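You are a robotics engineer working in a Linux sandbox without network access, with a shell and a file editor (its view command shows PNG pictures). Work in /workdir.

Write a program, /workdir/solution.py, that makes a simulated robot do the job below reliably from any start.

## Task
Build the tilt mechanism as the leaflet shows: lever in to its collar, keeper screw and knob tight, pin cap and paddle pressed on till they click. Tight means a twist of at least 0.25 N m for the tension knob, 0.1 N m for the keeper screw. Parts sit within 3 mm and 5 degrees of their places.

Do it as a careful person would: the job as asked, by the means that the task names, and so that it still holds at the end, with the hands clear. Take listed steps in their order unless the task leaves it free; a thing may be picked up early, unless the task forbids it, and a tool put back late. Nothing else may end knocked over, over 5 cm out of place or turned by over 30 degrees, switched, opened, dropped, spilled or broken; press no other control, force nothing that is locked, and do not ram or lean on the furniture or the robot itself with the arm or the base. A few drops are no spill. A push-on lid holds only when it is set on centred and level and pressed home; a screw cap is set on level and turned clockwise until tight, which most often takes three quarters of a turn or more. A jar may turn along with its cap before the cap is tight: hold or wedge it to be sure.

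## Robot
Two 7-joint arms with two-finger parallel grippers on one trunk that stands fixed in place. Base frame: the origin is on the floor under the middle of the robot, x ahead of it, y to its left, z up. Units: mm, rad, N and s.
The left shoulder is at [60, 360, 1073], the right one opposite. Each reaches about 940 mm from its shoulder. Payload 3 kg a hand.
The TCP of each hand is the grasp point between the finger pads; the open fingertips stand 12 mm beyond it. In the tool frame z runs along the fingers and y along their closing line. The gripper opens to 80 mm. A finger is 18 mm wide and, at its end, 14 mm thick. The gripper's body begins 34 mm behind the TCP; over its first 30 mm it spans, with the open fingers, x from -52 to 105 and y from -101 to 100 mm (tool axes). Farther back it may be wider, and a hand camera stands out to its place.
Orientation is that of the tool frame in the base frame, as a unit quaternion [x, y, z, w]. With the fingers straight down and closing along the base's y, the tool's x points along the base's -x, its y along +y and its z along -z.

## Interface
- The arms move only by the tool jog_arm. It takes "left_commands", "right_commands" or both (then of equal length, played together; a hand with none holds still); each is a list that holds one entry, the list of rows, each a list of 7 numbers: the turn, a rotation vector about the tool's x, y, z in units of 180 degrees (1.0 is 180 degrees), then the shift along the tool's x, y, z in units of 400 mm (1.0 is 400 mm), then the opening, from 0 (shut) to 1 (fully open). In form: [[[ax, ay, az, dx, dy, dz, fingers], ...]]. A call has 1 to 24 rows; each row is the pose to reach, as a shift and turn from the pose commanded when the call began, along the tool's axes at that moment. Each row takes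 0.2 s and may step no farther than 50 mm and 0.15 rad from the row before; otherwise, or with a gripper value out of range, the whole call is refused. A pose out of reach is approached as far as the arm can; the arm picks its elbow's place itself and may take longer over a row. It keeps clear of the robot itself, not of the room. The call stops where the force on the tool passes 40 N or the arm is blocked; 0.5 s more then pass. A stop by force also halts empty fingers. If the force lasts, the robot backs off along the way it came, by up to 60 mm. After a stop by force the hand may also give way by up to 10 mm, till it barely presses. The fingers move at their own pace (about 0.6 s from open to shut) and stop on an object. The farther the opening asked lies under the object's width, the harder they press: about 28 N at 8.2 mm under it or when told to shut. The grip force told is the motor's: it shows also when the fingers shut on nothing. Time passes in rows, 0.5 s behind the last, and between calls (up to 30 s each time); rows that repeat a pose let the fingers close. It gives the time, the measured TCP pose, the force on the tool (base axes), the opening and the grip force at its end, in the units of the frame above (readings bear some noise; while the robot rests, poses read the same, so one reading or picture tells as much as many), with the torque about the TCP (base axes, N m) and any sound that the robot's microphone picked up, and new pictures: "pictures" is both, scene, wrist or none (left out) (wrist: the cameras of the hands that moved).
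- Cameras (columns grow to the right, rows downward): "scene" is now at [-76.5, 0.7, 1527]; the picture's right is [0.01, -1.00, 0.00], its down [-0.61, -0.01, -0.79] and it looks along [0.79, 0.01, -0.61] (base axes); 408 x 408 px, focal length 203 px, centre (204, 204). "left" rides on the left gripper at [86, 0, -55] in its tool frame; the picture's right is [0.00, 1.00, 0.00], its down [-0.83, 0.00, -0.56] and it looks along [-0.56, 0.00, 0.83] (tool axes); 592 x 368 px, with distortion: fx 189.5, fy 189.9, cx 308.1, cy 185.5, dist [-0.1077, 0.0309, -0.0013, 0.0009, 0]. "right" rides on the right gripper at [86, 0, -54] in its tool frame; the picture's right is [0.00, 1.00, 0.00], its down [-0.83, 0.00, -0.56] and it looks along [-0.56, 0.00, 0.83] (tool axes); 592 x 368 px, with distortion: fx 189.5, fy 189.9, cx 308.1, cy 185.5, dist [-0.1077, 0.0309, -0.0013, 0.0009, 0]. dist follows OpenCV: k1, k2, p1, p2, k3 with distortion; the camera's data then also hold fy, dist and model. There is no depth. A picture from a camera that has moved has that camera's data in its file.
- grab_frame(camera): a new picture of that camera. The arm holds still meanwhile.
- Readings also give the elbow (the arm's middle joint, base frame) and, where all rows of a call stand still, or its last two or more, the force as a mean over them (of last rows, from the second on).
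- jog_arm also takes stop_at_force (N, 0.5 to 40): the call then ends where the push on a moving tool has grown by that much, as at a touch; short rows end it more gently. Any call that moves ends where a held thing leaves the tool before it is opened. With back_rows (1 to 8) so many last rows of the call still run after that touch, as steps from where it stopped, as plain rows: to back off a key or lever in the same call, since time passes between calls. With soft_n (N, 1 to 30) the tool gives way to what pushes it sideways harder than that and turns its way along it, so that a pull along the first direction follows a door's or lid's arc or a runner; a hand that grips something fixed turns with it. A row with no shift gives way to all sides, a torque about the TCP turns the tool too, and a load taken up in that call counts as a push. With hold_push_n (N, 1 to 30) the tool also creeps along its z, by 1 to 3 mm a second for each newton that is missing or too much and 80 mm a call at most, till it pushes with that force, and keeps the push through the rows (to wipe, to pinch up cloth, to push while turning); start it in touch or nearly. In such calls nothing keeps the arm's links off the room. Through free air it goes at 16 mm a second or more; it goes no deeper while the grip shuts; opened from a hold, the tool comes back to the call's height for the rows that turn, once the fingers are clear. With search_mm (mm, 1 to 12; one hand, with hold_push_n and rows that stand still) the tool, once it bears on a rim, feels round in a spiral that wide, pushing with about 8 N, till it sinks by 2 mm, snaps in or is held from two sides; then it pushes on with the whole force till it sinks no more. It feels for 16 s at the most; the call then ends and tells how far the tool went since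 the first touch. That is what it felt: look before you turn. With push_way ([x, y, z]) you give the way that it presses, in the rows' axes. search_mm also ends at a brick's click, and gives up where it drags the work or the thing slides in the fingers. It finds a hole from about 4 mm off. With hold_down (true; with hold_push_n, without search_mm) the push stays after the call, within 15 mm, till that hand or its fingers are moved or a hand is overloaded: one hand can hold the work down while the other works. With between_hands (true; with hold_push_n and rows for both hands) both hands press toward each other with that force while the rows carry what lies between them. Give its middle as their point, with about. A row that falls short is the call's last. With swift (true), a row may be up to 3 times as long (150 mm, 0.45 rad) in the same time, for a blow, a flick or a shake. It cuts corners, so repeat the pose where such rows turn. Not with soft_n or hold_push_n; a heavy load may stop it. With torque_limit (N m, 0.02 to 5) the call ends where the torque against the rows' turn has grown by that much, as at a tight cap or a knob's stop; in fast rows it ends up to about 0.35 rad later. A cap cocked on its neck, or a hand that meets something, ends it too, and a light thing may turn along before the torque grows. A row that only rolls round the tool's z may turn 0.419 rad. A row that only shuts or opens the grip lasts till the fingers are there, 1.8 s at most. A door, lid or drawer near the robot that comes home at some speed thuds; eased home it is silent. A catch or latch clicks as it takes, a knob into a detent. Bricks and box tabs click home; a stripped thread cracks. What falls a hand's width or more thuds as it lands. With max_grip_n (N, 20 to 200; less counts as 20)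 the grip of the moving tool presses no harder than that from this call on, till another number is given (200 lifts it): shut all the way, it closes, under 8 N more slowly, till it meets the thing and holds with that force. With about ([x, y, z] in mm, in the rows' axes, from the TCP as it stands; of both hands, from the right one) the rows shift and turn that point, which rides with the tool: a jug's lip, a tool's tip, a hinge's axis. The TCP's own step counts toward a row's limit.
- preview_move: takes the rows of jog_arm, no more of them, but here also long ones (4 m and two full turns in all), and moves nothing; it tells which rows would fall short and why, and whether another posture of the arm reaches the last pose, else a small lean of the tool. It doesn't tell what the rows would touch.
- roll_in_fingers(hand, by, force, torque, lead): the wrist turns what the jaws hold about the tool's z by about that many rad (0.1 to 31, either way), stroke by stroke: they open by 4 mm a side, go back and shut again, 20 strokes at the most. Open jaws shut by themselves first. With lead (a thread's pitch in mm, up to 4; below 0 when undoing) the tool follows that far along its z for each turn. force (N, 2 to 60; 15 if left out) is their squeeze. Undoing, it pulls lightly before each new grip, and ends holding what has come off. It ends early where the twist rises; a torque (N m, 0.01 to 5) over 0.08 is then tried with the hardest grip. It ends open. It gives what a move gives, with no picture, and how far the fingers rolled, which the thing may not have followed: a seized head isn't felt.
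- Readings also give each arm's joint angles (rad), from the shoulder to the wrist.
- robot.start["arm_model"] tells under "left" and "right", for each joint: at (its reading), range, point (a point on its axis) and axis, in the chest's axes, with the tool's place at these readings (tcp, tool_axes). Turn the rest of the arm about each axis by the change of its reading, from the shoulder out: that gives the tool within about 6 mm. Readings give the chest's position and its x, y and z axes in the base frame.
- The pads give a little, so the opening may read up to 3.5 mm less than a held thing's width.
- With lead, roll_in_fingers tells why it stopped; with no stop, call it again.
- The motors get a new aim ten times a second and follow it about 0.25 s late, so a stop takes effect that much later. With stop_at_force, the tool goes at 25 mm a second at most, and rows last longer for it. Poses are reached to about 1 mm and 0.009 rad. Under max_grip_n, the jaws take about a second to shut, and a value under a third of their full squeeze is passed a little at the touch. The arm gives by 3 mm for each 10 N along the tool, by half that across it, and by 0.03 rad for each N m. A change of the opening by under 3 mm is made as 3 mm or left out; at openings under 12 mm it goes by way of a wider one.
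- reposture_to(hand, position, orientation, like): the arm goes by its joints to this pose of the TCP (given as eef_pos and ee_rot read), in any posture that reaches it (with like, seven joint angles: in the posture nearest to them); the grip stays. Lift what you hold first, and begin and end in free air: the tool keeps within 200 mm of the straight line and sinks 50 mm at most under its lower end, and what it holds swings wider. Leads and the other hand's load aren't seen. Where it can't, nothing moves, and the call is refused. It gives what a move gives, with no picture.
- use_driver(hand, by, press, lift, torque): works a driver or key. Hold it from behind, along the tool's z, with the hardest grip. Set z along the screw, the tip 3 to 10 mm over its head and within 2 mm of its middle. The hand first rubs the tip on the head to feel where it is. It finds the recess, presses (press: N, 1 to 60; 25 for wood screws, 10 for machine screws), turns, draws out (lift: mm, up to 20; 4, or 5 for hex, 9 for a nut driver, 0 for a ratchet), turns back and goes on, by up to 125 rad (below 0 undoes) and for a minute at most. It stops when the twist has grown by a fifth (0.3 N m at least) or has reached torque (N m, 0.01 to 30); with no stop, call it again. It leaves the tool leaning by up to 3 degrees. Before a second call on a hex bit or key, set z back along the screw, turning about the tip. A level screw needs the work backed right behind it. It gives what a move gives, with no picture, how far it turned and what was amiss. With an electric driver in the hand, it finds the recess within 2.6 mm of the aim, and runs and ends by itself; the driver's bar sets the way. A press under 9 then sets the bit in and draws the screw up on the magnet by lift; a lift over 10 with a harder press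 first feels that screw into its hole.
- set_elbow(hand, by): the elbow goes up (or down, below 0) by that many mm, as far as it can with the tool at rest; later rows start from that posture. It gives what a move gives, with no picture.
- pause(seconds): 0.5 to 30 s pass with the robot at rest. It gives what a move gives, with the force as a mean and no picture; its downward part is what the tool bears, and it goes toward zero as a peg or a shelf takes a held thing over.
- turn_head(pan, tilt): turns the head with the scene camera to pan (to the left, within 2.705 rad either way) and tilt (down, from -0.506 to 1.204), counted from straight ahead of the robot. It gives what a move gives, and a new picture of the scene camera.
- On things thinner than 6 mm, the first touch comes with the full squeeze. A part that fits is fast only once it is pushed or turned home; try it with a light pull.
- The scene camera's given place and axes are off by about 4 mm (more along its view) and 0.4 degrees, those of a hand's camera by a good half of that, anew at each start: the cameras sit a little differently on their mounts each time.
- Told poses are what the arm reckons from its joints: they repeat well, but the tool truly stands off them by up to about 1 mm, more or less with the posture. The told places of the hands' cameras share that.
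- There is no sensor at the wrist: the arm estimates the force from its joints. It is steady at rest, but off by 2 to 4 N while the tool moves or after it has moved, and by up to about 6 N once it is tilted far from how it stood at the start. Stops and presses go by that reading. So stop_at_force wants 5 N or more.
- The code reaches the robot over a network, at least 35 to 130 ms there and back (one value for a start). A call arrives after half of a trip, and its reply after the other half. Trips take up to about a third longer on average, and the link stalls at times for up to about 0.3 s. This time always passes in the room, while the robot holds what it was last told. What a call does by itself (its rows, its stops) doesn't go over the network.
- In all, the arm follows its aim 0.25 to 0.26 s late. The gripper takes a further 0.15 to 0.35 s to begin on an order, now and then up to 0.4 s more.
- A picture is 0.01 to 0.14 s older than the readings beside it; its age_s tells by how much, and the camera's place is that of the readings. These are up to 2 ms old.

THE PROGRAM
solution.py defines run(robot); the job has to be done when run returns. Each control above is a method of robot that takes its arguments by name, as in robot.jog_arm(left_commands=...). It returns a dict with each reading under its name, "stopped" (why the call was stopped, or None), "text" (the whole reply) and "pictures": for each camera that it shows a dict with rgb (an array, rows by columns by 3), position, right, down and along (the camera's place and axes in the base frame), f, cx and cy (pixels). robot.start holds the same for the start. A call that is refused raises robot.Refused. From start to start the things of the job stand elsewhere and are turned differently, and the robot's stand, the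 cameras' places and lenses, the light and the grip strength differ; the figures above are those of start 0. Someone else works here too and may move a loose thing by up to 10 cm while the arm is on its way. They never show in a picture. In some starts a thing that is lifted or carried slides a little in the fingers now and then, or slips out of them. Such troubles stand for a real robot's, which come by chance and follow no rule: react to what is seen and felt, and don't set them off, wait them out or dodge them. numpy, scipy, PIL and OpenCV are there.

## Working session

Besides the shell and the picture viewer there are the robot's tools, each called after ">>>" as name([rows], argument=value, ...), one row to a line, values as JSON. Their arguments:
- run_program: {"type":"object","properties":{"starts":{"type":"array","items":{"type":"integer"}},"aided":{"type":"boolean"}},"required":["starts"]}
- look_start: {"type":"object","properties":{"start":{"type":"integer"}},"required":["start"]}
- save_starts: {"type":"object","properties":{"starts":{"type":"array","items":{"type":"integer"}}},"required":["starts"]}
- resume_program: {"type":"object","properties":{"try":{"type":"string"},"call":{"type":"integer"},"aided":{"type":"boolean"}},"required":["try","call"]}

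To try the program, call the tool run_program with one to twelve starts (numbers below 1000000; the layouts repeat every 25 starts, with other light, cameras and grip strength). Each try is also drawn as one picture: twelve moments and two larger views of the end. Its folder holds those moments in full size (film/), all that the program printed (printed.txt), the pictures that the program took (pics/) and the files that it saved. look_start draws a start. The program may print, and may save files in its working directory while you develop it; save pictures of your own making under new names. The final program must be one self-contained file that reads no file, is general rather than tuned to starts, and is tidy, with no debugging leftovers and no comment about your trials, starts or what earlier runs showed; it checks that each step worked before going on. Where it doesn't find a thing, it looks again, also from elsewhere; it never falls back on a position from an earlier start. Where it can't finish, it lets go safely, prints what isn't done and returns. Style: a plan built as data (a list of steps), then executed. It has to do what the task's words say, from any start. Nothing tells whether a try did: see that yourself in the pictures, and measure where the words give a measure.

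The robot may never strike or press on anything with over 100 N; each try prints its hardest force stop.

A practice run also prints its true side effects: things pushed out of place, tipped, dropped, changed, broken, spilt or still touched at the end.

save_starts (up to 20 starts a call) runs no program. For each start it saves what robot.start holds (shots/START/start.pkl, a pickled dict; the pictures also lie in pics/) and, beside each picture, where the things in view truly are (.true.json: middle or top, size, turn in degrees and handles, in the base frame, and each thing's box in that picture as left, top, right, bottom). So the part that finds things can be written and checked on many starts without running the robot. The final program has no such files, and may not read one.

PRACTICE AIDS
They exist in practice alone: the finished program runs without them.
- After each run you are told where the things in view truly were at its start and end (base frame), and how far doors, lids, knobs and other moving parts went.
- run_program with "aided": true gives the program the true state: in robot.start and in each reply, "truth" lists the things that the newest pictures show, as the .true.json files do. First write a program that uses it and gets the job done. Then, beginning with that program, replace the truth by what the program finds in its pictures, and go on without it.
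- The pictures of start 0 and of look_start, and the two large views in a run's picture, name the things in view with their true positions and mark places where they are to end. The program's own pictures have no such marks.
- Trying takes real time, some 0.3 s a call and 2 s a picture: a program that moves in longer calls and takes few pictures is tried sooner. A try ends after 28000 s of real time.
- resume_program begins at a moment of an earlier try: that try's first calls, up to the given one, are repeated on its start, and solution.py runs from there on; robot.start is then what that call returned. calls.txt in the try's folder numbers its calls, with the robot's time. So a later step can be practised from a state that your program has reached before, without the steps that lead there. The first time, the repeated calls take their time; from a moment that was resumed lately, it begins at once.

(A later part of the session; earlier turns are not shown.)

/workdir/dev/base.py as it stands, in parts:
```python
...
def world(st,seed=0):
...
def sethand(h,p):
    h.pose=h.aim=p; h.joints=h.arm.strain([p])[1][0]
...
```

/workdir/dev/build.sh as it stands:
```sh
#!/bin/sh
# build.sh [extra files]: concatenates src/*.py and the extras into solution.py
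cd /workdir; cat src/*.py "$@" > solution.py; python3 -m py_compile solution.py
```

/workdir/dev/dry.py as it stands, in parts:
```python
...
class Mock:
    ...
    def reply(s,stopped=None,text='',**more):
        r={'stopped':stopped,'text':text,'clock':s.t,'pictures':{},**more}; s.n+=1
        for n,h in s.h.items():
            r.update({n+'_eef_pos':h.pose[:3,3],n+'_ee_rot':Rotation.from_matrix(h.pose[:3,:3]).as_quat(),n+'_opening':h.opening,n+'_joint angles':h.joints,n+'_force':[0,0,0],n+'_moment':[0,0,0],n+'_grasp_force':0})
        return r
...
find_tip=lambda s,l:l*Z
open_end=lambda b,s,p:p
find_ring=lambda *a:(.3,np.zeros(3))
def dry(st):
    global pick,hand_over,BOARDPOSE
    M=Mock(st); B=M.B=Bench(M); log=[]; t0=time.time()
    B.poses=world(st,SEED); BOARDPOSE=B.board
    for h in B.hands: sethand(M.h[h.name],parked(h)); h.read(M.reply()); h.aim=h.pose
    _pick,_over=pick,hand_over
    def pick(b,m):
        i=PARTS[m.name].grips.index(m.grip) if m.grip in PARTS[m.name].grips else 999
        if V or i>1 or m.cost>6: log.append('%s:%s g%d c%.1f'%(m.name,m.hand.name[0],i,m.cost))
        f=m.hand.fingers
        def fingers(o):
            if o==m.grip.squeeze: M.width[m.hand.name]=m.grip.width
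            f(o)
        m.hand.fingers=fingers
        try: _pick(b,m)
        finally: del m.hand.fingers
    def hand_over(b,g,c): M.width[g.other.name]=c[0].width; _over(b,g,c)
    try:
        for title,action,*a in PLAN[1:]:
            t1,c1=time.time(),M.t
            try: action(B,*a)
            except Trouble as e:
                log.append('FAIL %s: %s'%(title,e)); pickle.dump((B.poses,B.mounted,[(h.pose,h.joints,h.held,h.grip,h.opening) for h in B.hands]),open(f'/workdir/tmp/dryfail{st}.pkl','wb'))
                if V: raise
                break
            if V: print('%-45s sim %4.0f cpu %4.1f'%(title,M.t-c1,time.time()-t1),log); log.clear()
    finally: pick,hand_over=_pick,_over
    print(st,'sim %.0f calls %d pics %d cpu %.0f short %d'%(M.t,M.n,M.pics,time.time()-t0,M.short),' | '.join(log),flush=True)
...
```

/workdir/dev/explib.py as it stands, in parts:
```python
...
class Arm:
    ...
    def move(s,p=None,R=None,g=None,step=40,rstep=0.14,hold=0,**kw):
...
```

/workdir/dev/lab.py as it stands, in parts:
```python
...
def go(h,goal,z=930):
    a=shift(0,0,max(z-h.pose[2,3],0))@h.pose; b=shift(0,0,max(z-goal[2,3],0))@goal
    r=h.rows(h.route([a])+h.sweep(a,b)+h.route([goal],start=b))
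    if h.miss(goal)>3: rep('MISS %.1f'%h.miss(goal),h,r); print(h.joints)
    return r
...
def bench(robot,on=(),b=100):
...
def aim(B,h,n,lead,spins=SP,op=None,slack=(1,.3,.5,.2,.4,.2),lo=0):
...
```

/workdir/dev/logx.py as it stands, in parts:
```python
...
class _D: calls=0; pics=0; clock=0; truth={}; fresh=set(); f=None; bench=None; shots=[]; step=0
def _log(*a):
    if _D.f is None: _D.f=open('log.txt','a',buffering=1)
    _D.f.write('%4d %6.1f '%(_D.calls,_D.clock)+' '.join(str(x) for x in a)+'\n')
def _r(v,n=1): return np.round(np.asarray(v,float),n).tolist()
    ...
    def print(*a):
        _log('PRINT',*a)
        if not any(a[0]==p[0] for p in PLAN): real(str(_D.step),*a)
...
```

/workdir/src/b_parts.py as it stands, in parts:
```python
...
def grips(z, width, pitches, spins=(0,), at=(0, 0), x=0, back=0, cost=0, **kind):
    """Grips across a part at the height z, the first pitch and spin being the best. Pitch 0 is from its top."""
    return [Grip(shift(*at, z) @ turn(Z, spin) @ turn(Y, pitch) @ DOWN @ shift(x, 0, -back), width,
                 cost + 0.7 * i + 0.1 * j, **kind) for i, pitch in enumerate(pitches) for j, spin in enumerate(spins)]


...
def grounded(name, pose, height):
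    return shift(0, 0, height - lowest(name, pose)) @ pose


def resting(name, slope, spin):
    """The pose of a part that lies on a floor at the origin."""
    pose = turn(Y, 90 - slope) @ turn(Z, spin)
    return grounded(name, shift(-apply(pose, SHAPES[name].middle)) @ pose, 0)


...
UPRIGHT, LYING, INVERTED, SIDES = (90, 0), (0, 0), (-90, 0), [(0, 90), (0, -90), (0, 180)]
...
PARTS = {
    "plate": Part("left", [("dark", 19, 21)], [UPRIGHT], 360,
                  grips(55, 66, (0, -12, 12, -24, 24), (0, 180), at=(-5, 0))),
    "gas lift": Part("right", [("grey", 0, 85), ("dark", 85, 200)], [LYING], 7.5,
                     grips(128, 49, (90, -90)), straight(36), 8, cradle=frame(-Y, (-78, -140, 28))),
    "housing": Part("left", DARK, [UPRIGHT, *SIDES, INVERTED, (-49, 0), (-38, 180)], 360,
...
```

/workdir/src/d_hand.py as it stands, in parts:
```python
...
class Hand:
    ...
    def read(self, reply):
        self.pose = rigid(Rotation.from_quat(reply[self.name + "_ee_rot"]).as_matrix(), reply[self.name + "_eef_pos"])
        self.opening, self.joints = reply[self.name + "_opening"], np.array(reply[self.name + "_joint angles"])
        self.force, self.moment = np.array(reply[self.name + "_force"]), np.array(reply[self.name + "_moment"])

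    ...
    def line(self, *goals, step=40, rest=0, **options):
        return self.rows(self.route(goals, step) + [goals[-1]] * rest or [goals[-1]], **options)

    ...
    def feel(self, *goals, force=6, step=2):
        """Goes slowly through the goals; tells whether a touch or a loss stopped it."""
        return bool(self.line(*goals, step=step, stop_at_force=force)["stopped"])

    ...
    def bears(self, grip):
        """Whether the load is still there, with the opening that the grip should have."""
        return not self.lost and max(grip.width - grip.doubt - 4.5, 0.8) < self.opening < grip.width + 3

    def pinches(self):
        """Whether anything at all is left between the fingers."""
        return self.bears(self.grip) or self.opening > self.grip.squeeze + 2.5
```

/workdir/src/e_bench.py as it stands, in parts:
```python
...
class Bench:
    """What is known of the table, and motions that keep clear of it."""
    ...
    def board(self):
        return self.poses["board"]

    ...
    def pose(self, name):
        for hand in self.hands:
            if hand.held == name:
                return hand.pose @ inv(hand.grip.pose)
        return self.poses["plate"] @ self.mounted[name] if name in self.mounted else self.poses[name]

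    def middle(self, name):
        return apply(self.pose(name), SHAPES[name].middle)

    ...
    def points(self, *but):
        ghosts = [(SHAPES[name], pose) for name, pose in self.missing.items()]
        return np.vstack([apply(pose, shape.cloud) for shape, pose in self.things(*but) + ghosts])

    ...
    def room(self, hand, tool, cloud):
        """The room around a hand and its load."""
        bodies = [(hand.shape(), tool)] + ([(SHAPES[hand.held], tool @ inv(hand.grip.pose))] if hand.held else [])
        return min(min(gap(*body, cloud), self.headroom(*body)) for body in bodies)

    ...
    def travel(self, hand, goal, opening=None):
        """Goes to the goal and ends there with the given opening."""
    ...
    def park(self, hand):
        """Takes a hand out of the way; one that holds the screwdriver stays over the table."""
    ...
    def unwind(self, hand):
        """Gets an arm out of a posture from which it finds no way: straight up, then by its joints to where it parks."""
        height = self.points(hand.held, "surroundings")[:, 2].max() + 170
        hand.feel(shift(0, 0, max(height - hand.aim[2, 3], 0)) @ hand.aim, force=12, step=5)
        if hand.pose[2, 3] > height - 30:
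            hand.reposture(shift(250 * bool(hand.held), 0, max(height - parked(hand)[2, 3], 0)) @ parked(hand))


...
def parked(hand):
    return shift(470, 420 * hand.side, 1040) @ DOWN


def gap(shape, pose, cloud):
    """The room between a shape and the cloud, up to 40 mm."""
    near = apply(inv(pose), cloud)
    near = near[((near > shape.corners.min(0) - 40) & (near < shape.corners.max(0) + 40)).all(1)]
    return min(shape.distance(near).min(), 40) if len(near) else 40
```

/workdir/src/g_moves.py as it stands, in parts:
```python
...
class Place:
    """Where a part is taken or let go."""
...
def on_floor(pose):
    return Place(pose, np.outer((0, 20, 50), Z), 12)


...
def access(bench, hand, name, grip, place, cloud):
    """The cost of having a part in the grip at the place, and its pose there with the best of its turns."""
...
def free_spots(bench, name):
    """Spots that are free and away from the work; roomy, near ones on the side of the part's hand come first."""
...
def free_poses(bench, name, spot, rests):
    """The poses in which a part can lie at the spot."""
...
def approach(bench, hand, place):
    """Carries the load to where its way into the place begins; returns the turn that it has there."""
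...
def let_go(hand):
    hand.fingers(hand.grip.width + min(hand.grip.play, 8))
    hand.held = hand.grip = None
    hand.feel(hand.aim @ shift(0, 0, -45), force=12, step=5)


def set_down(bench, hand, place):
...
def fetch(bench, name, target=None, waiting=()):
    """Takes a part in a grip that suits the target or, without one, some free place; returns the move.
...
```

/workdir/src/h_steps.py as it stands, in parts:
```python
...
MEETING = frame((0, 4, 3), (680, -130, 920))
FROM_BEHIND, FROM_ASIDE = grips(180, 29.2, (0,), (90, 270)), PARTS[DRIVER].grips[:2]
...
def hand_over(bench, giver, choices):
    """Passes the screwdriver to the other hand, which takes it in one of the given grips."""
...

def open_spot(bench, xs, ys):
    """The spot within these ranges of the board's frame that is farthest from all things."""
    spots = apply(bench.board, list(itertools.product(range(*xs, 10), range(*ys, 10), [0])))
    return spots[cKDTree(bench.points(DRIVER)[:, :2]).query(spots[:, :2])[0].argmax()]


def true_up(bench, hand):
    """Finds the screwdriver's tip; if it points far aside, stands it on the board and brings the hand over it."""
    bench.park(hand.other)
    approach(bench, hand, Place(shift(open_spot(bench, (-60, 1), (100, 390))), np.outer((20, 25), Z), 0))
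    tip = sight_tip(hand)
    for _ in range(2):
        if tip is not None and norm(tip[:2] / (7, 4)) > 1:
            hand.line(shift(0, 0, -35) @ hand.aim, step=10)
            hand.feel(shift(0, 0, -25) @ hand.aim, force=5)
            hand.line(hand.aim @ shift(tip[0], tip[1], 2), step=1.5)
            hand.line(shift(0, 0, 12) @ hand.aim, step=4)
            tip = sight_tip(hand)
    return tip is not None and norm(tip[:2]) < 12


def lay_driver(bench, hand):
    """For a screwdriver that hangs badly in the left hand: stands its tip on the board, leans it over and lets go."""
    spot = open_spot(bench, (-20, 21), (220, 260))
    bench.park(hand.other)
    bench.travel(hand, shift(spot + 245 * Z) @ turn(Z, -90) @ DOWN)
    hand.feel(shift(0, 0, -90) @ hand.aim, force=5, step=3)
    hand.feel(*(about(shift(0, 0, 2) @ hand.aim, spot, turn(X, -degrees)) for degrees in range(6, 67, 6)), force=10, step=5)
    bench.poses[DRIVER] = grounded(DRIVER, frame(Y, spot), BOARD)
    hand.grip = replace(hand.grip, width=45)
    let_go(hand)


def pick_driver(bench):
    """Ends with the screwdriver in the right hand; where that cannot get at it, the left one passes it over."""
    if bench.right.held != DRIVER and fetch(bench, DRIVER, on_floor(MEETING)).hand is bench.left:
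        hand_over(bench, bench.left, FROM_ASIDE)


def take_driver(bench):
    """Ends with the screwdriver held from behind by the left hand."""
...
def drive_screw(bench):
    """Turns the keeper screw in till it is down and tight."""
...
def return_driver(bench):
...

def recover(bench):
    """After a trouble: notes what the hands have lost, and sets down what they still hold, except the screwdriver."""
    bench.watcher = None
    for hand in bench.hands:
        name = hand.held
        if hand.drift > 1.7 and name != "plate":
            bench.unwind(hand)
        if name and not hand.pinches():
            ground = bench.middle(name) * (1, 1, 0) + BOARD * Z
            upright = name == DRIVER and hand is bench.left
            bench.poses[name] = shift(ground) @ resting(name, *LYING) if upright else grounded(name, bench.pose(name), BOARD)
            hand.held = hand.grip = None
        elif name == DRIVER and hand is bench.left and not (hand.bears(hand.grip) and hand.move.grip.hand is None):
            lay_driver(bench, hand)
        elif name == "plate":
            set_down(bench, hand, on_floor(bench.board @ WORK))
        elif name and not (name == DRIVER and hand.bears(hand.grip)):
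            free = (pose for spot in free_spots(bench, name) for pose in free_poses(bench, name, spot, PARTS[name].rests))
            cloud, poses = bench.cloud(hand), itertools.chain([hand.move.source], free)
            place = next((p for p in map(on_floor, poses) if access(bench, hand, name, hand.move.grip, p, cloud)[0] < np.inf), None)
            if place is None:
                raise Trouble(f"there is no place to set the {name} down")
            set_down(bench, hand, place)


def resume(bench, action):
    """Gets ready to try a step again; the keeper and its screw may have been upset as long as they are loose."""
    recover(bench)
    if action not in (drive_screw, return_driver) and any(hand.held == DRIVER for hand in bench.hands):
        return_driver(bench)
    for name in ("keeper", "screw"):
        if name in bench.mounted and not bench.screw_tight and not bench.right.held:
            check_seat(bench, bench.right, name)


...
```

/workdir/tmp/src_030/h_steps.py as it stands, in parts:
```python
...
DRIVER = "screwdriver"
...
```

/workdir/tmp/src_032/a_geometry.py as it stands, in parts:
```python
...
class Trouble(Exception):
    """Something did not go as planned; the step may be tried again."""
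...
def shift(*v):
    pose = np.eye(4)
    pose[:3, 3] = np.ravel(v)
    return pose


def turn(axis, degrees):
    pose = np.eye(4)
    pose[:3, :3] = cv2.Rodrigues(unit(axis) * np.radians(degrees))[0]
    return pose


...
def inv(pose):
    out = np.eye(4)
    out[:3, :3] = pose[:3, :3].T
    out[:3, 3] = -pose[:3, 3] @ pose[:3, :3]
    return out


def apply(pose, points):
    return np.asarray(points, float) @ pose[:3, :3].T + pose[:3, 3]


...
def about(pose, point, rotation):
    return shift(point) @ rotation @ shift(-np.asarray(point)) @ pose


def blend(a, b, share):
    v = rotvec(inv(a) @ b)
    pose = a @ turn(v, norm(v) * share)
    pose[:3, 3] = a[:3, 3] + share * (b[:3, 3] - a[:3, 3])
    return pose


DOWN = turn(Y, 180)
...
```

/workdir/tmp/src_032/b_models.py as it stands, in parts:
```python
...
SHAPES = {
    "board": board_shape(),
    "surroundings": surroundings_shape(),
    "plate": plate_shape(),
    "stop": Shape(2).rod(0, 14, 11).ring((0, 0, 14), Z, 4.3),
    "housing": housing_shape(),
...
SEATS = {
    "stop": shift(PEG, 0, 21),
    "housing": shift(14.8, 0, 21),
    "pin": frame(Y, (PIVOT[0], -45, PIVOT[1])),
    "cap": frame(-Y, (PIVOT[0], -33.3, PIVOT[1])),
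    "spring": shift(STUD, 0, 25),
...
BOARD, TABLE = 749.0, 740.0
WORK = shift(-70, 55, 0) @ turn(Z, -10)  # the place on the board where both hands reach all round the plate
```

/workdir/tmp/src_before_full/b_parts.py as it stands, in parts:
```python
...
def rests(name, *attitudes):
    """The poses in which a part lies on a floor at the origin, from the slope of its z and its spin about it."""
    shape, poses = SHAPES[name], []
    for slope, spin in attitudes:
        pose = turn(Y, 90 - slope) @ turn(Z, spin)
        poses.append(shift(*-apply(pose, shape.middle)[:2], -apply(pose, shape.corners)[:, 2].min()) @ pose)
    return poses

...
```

```bash
cd /workdir && cat > /tmp/e1.py <<'E'
exec(open('/tmp/p1.py').read())
s=open('/workdir/src/h_steps.py').read()
a=s.index('def open_spot');b=s.index('def true_up')
s=s[:a]+s[b:]
s=s.replace('''    bench.park(hand.other)
    approach(bench, hand, Place(shift(open_spot(bench, (-60, 1), (100, 390))), np.outer((20, 25), Z), 0))
''','''    spots = apply(bench.board, list(itertools.product(range(-70, 1, 10), range(100, 390, 10), [0])))
    spot = spots[cKDTree(bench.points(DRIVER)[:, :2]).query(spots[:, :2])[0].argmax()]
    bench.park(hand.other)
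    approach(bench, hand, Place(shift(spot), np.outer((20, 25), Z), 0))
''')
a=s.index('def lay_driver');b=s.index('def pick_driver')
s=s[:a]+'''def lay_driver(bench, hand):
    """For a screwdriver that has slid down in the left hand: stands its tip on the board, leans it over and lets go."""
    spot = apply(bench.board, (-65, 220, 0))
    hand.grip = replace(hand.grip, pose=shift(0, 0, 216 - hand.grip.pose[2, 3]) @ hand.grip.pose, width=45)
    bench.park(hand.other)
    bench.travel(hand, shift(spot + 245 * Z) @ turn(Z, 90) @ DOWN)
    hand.feel(shift(0, 0, -90) @ hand.aim, force=5, step=3)
    hand.feel(*(about(shift(0, 0, 2) @ hand.aim, spot, turn(X, -degrees)) for degrees in range(5, 71, 5)), force=12, step=5)
    bench.poses[DRIVER] = shift(spot + 102 * Y) @ turn(Z, 90) @ resting(DRIVER, *PARTS[DRIVER].rests[0])
    let_go(hand)


'''+s[b:]
a=s.index('def recover');b=s.index('def resume')
s=s[:a]+'''def put_down(bench, hand):
    """Sets the load down where it came from, or else on a free spot."""
    name, cloud = hand.held, bench.cloud(hand)
    known = {"plate": [bench.board @ WORK], DRIVER: [bench.homes.get(DRIVER)]}.get(name, []) + [hand.move.source]
    free = (pose for spot in free_spots(bench, name) for pose in free_poses(bench, name, spot, PARTS[name].rests))
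    for place in map(on_floor, itertools.chain(known, free)):
        if access(bench, hand, name, hand.move.grip, place, cloud)[0] < np.inf:
            return set_down(bench, hand, place)
    raise Trouble(f"there is no place to set the {name} down")


def recover(bench):
    """After a trouble: notes what the hands have lost and sets down what they hold, except a screwdriver ready for use."""
    bench.watcher = None
    for hand in bench.hands:
        name = hand.held
        ready = name == DRIVER and hand.move.grip.pose[2, 2] < -0.99
        if hand.drift > 1.7 and name != "plate":
            bench.unwind(hand)
        if name and not hand.pinches():
            toppled = shift(bench.middle(name)) @ resting(name, *LYING)
            bench.poses[name] = grounded(name, toppled if ready else bench.pose(name), BOARD)
            hand.held = hand.grip = None
        elif name and not ready:
            put_down(bench, hand)
        elif name and not hand.bears(hand.grip):
            lay_driver(bench, hand)


'''+s[b:]
s=s.replace('''    if action not in (drive_screw, return_driver) and any(hand.held == DRIVER for hand in bench.hands):''','''    if action not in (drive_screw, return_driver) and bench.left.held:''')
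s=s.replace(''' and not bench.screw_tight and not bench.right.held:''',''' and not bench.screw_tight:''')
s=s.replace('''    if bench.right.held != DRIVER and fetch(bench, DRIVER, on_floor(MEETING)).hand is bench.left:''','''    if fetch(bench, DRIVER, on_floor(MEETING)).hand is bench.left:''')
s=s.replace('''        hand_over(bench, bench.left, FROM_ASIDE)
    pick_driver(bench)
    set_down''','''        hand_over(bench, bench.left, FROM_ASIDE)
    else:
        pick_driver(bench)
    set_down''')
open('/workdir/src/h_steps.py','w').write(s)
E
python3 /tmp/e1.py; sed -n '70,200p' dev/dry.py; cat dev/base.py | head -50
```

```text
        m.hand.fingers=fingers
        try: _pick(b,m)
        finally: del m.hand.fingers
    def hand_over(b,g,c): M.width[g.other.name]=c[0].width; _over(b,g,c)
    try:
        for title,action,*a in PLAN[1:]:
            t1,c1=time.time(),M.t
            try: action(B,*a)
            except Trouble as e:
                log.append('FAIL %s: %s'%(title,e)); pickle.dump((B.poses,B.mounted,[(h.pose,h.joints,h.held,h.grip,h.opening) for h in B.hands]),open(f'/workdir/tmp/dryfail{st}.pkl','wb'))
                if V: raise
                break
            if V: print('%-45s sim %4.0f cpu %4.1f'%(title,M.t-c1,time.time()-t1),log); log.clear()
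    finally: pick,hand_over=_pick,_over
    print(st,'sim %.0f calls %d pics %d cpu %.0f short %d'%(M.t,M.n,M.pics,time.time()-t0,M.short),' | '.join(log),flush=True)
if __name__=='__main__':
    for st in [int(a) for a in sys.argv[1:] if a!='-v']: dry(st)
"""offline helpers: exec(open('dev/base.py').read())"""
import glob,json,pickle,os,re,time,sys
exec(''.join(open(f).read() for f in sorted(glob.glob('/workdir/src/*.py'))))
np.set_printoptions(precision=1,suppress=True,linewidth=170)
NAMES={'mechanism plate':'plate','rubber stop':'stop','rocker housing':'housing','pivot pin':'pin','tension spring':'spring','spring sleeve':'sleeve','spring washer':'washer','height lever':'lever','lever keeper':'keeper','short gas lift':'gas lift','pin cap':'cap','tension knob':'knob','height paddle':'paddle','cross screwdriver':'screwdriver','keeper screw':'screw'}
def offtruth(st):
    t={}
    for f in glob.glob(f'/workdir/shots/{st}/pics/*.true.json'):
        for x in json.load(open(f))['things']: t[NAMES.get(x['name'],x['name'])]=x
    for f in glob.glob(f'/workdir/runs/026_start{st}/survey.pkl'):
        for d in pickle.load(open(f,'rb')):
            for x in d['truth'] or []: t[NAMES.get(x['name'],x['name'])]=x
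    return t
def world(st,seed=0):
    t=offtruth(st); rng=np.random.default_rng(st+100*seed)
    board=shift(t['pin']['centre'][0]+134,t['pin']['centre'][1]-321,749)
    W={'board':board,'surroundings':board}
    for n,x in t.items():
        if n not in PARTS: continue
        c=np.array(x['centre'],float); fl=shift(c[0],c[1],float(floor(board,c)))
        if PARTS[n].cradle is not None: W[n]=board@PARTS[n].cradle
        elif n in('plate','housing'): W[n]=fl@turn(Z,x['yaw']+90)
        elif n=='keeper': W[n]=fl@turn(Z,x['yaw']-90)
        elif n=='paddle': W[n]=fl@turn(Z,x['yaw']-180)@resting(n,*LYING)
        elif n=='screw': W[n]=fl@turn(Z,rng.uniform(0,360))@resting(n,*(INVERTED if x['tilt']>150 else (14,0)))
        elif x['tilt']>5:
            out=unit([beyond(board,c+a)-beyond(board,c) for a in np.eye(3)])
            W[n]=shift(c)@turn(np.cross(Z,out),x['tilt'])@shift(-SHAPES[n].middle)
        else: W[n]=fl
    W['screwdriver']=board@shift(76,-250,0)@turn(Z,90)@resting('screwdriver',2.3,0)
    W.setdefault('screw',board@shift(38,-440,0)@turn(Z,rng.uniform(0,360))@resting("screw",14,0))
    W.setdefault('washer',board@PARTS['washer'].cradle)
    return W
def sethand(h,p):
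    h.pose=h.aim=p; h.joints=h.arm.strain([p])[1][0]
def offbench(st,on=(),seed=0):
    class Rb: start=pickle.load(open(f'/workdir/shots/{st}/start.pkl','rb'))
    B=Bench(Rb); B.poses=world(st,seed)
    if on: B.poses['plate']=B.board@WORK
    for n in on:
        if n!='plate': del B.poses[n]; B.mounted[n]=SEATS[n]
    for h in B.hands: sethand(h,parked(h))
    return B
def why(B,h,tool,op,*but):
    c,q=h.arm.strain([tool]); sh=h.shape(op)
    print('strain',c,q.round(2).tolist(),'wrist',h.arm.links(q)[0][-1],'floor %.1f'%B.headroom(sh,tool),
          {n:round(g,1) for n in [*B.poses,*B.mounted] if n not in but and (g:=gap(sh,tool,apply(B.pose(n),SHAPES[n].cloud)))<15})
```

```bash
cd /workdir && export OMP_NUM_THREADS=1 && cat > dev/dry2.py <<'E'
"""dry run of the driver's rescue: python3 dev/dry2.py N"""
import sys; N=int(sys.argv[1]); S0=int(sys.argv[2]) if len(sys.argv)>2 else 0; sys.argv=sys.argv[:1]
exec(open('/workdir/dev/dry.py').read().split("def dry(st)")[0])
collar_end=lambda s,p:p
_pick,_over=pick,hand_over
def pick(b,m):
    log.append('%s g%d c%.1f'%(m.hand.name[0],PARTS[m.name].grips.index(m.grip),m.cost)); f=m.hand.fingers
    def fingers(o):
        if o==m.grip.squeeze: M.width[m.hand.name]=m.grip.width
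        f(o)
    m.hand.fingers=fingers
    try: _pick(b,m)
    finally: del m.hand.fingers
def hand_over(b,g,c): M.width[g.other.name]=c[0].width; log.append('over'); _over(b,g,c)
for k in range(S0,S0+N):
    rng=np.random.default_rng(k); st=k%20; M=Mock(st); B=M.B=Bench(M); B.poses=world(st); BOARDPOSE=B.board; log=[]; t0=time.time()
    B.poses['plate']=B.board@WORK
    for n in SEATS:
        if n not in('paddle','gas lift'): del B.poses[n]; B.mounted[n]=SEATS[n]
    for h in B.hands: sethand(M.h[h.name],parked(h)); h.read(M.reply()); h.aim=h.pose
    try:
        if k%6==0:
            take_driver(B); lay_driver(B,B.left); log.append('laid')
        else:
            B.homes[DRIVER]=B.poses.pop(DRIVER)
            while True:
                p=B.board@shift(rng.uniform(-130,100),rng.uniform(-400,480),0)@turn(Z,rng.uniform(0,360))@resting(DRIVER,4,0)
                if gap(SHAPES[DRIVER],p,B.points('board'))>3: break
            B.poses[DRIVER]=p; log.append('at %s z %s'%(apply(inv(B.board),B.middle(DRIVER))[:2].round(),p[:2,2].round(1)))
        drive_screw(B); return_driver(B); log.append('OK')
    except Trouble as e: log.append('FAIL %s'%e)
    print(k,'short',M.short,'cpu %.0f'%(time.time()-t0),' | '.join(log),flush=True)
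E
sed -i 's/^open_end=lambda b,s,p:p/open_end=lambda b,s,p:p\ncollar_end=lambda s,p:p/' dev/dry.py
(python3 dev/dry2.py 12 0 > tmp/o1.txt 2>&1 &  python3 dev/dry2.py 12 12 > tmp/o2.txt 2>&1; wait); cat tmp/o1.txt tmp/o2.txt
```

```text
0 short 0 cpu 5 r g0 c0.5 | over | laid | l g2 c0.1 | over | over | over | OK
1 short 0 cpu 7 at [  88. -126.] z [-0.9  0.5] | r g32 c14.1 | r g0 c0.5 | over | over | OK
2 short 0 cpu 4 at [-30. 189.] z [-0.9  0.5] | l g2 c0.1 | over | over | over | OK
3 short 0 cpu 7 at [  90. -150.] z [-0.6 -0.8] | r g7 c8.7 | r g1 c1.3 | over | over | OK
4 short 0 cpu 4 at [ -5. 394.] z [-1.   0.1] | l g2 c-0.0 | over | over | over | OK
5 short 0 cpu 5 at [ 55. 311.] z [-1.  -0.1] | l g2 c0.5 | over | over | over | OK
6 short 0 cpu 5 r g0 c0.5 | over | laid | l g2 c0.1 | over | over | over | OK
7 short 0 cpu 4 at [ 14. 390.] z [ 0.2 -1. ] | l g4 c0.9 | over | over | over | OK
8 short 0 cpu 4 at [-55. 469.] z [-0.4  0.9] | l g2 c-0.1 | over | over | over | OK
9 short 0 cpu 6 at [ 49. 230.] z [ 0.9 -0.5] | l g8 c8.1 | l g2 c-0.3 | over | over | over | OK
10 short 0 cpu 3 at [  90. -217.] z [ 0.5 -0.9] | r g0 c0.5 | over | over | OK
11 short 0 cpu 6 at [ 13. -75.] z [-1.  -0.1] | r g29 c11.9 | r g0 c1.8 | over | over | OK
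12 short 0 cpu 5 r g0 c0.5 | over | laid | l g2 c0.1 | over | over | over | OK
13 short 2 cpu 7 at [ 69. 353.] z [ 0.4 -0.9] | l g9 c8.0 | FAIL the left hand has no free way
14 short 0 cpu 3 at [ 61. -82.] z [-0.3 -1. ] | r g1 c9.3 | over | over | OK
15 short 0 cpu 4 at [ 29. 318.] z [-0.6  0.8] | l g2 c0.3 | over | over | over | OK
16 short 0 cpu 6 at [ 71. 352.] z [1.  0.3] | l g9 c8.8 | l g4 c0.7 | over | over | over | OK
17 short 0 cpu 3 at [-126. -176.] z [-0.8 -0.6] | r g1 c2.8 | over | over | OK
18 short 0 cpu 5 r g0 c0.5 | over | laid | l g2 c0.1 | over | over | over | OK
19 short 0 cpu 4 at [-33. 415.] z [-0.1  1. ] | l g2 c0.2 | over | over | over | OK
20 short 0 cpu 5 at [-107.  468.] z [-0.3 -0.9] | l g4 c0.9 | over | over | over | OK
21 short 0 cpu 3 at [  98. -216.] z [ 0.6 -0.8] | FAIL there is no way to take the screwdriver
22 short 0 cpu 6 at [ 66. 337.] z [0.9 0.3] | l g9 c7.9 | l g2 c-0.2 | over | over | over | OK
23 short 0 cpu 6 at [ 14. 254.] z [1.  0.1] | l g8 c6.7 | l g2 c-0.3 | over | over | over | OK
```

```bash
cd /workdir && cat > dev/drop.py <<'E'


# ================================================================ DEV: deliberate drops to practise recovery
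class _X: rng=None; done=set(); P=0.5; SEED=1
_pick3=pick
def _chance(B,key,p):
    if _X.rng is None: _X.rng=np.random.default_rng(int(abs(B.board[1,3])*1000)+_X.SEED)
    first=key not in _X.done; _X.done.add(key)
    return first and _X.rng.random()<p
def _drop(B,h,high):
    r=_X.rng; name=h.held
    if high:
        top=shift(0,0,max(r.uniform(845,900)-h.aim[2,3],0))@h.aim
        h.feel(top,force=12,step=5)
        d=turn(Z,r.uniform(0,360))[:3,0]; d[0]*=.4
        tilted=about(top,top[:3,3],turn(turn(Z,r.uniform(0,360))[:3,0],r.uniform(0,30)))
        if B.room(h,tilted,B.cloud(h))>12: h.line(tilted)
        end=shift(60*d)@h.aim
        if B.room(h,end,B.cloud(h))<12: end=h.aim
    else: end=h.aim
    rows=[blend(h.aim,end,s) for s in (.25,.5,.75,1)]
    h.rows(rows,[min(h.grip.width+25,80)]*4); h.rows([h.aim]*3); h.fingers(h.grip.squeeze); h.lost=True
    _log('  DROPPED',name,_r(h.pose[:3,3]))
    raise Trouble('DROP '+name)
def pick(B,m):
    _pick3(B,m)
    if m.name!='plate' and _chance(B,m.name,_X.P): _drop(B,m.hand,True)
_true3=true_up
def true_up(B,h):
    ok=_true3(B,h)
    if _chance(B,'left driver',.5):
        if _X.rng.random()<.5: _drop(B,h,False)
        lay_driver(B,h); raise Trouble('DROP laid')
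    return ok
E
rm -f tmp/cfg.json; sh dev/build.sh dev/logx.py dev/drop.py && cp -r src tmp/src_033
```

```text
(no output)
```

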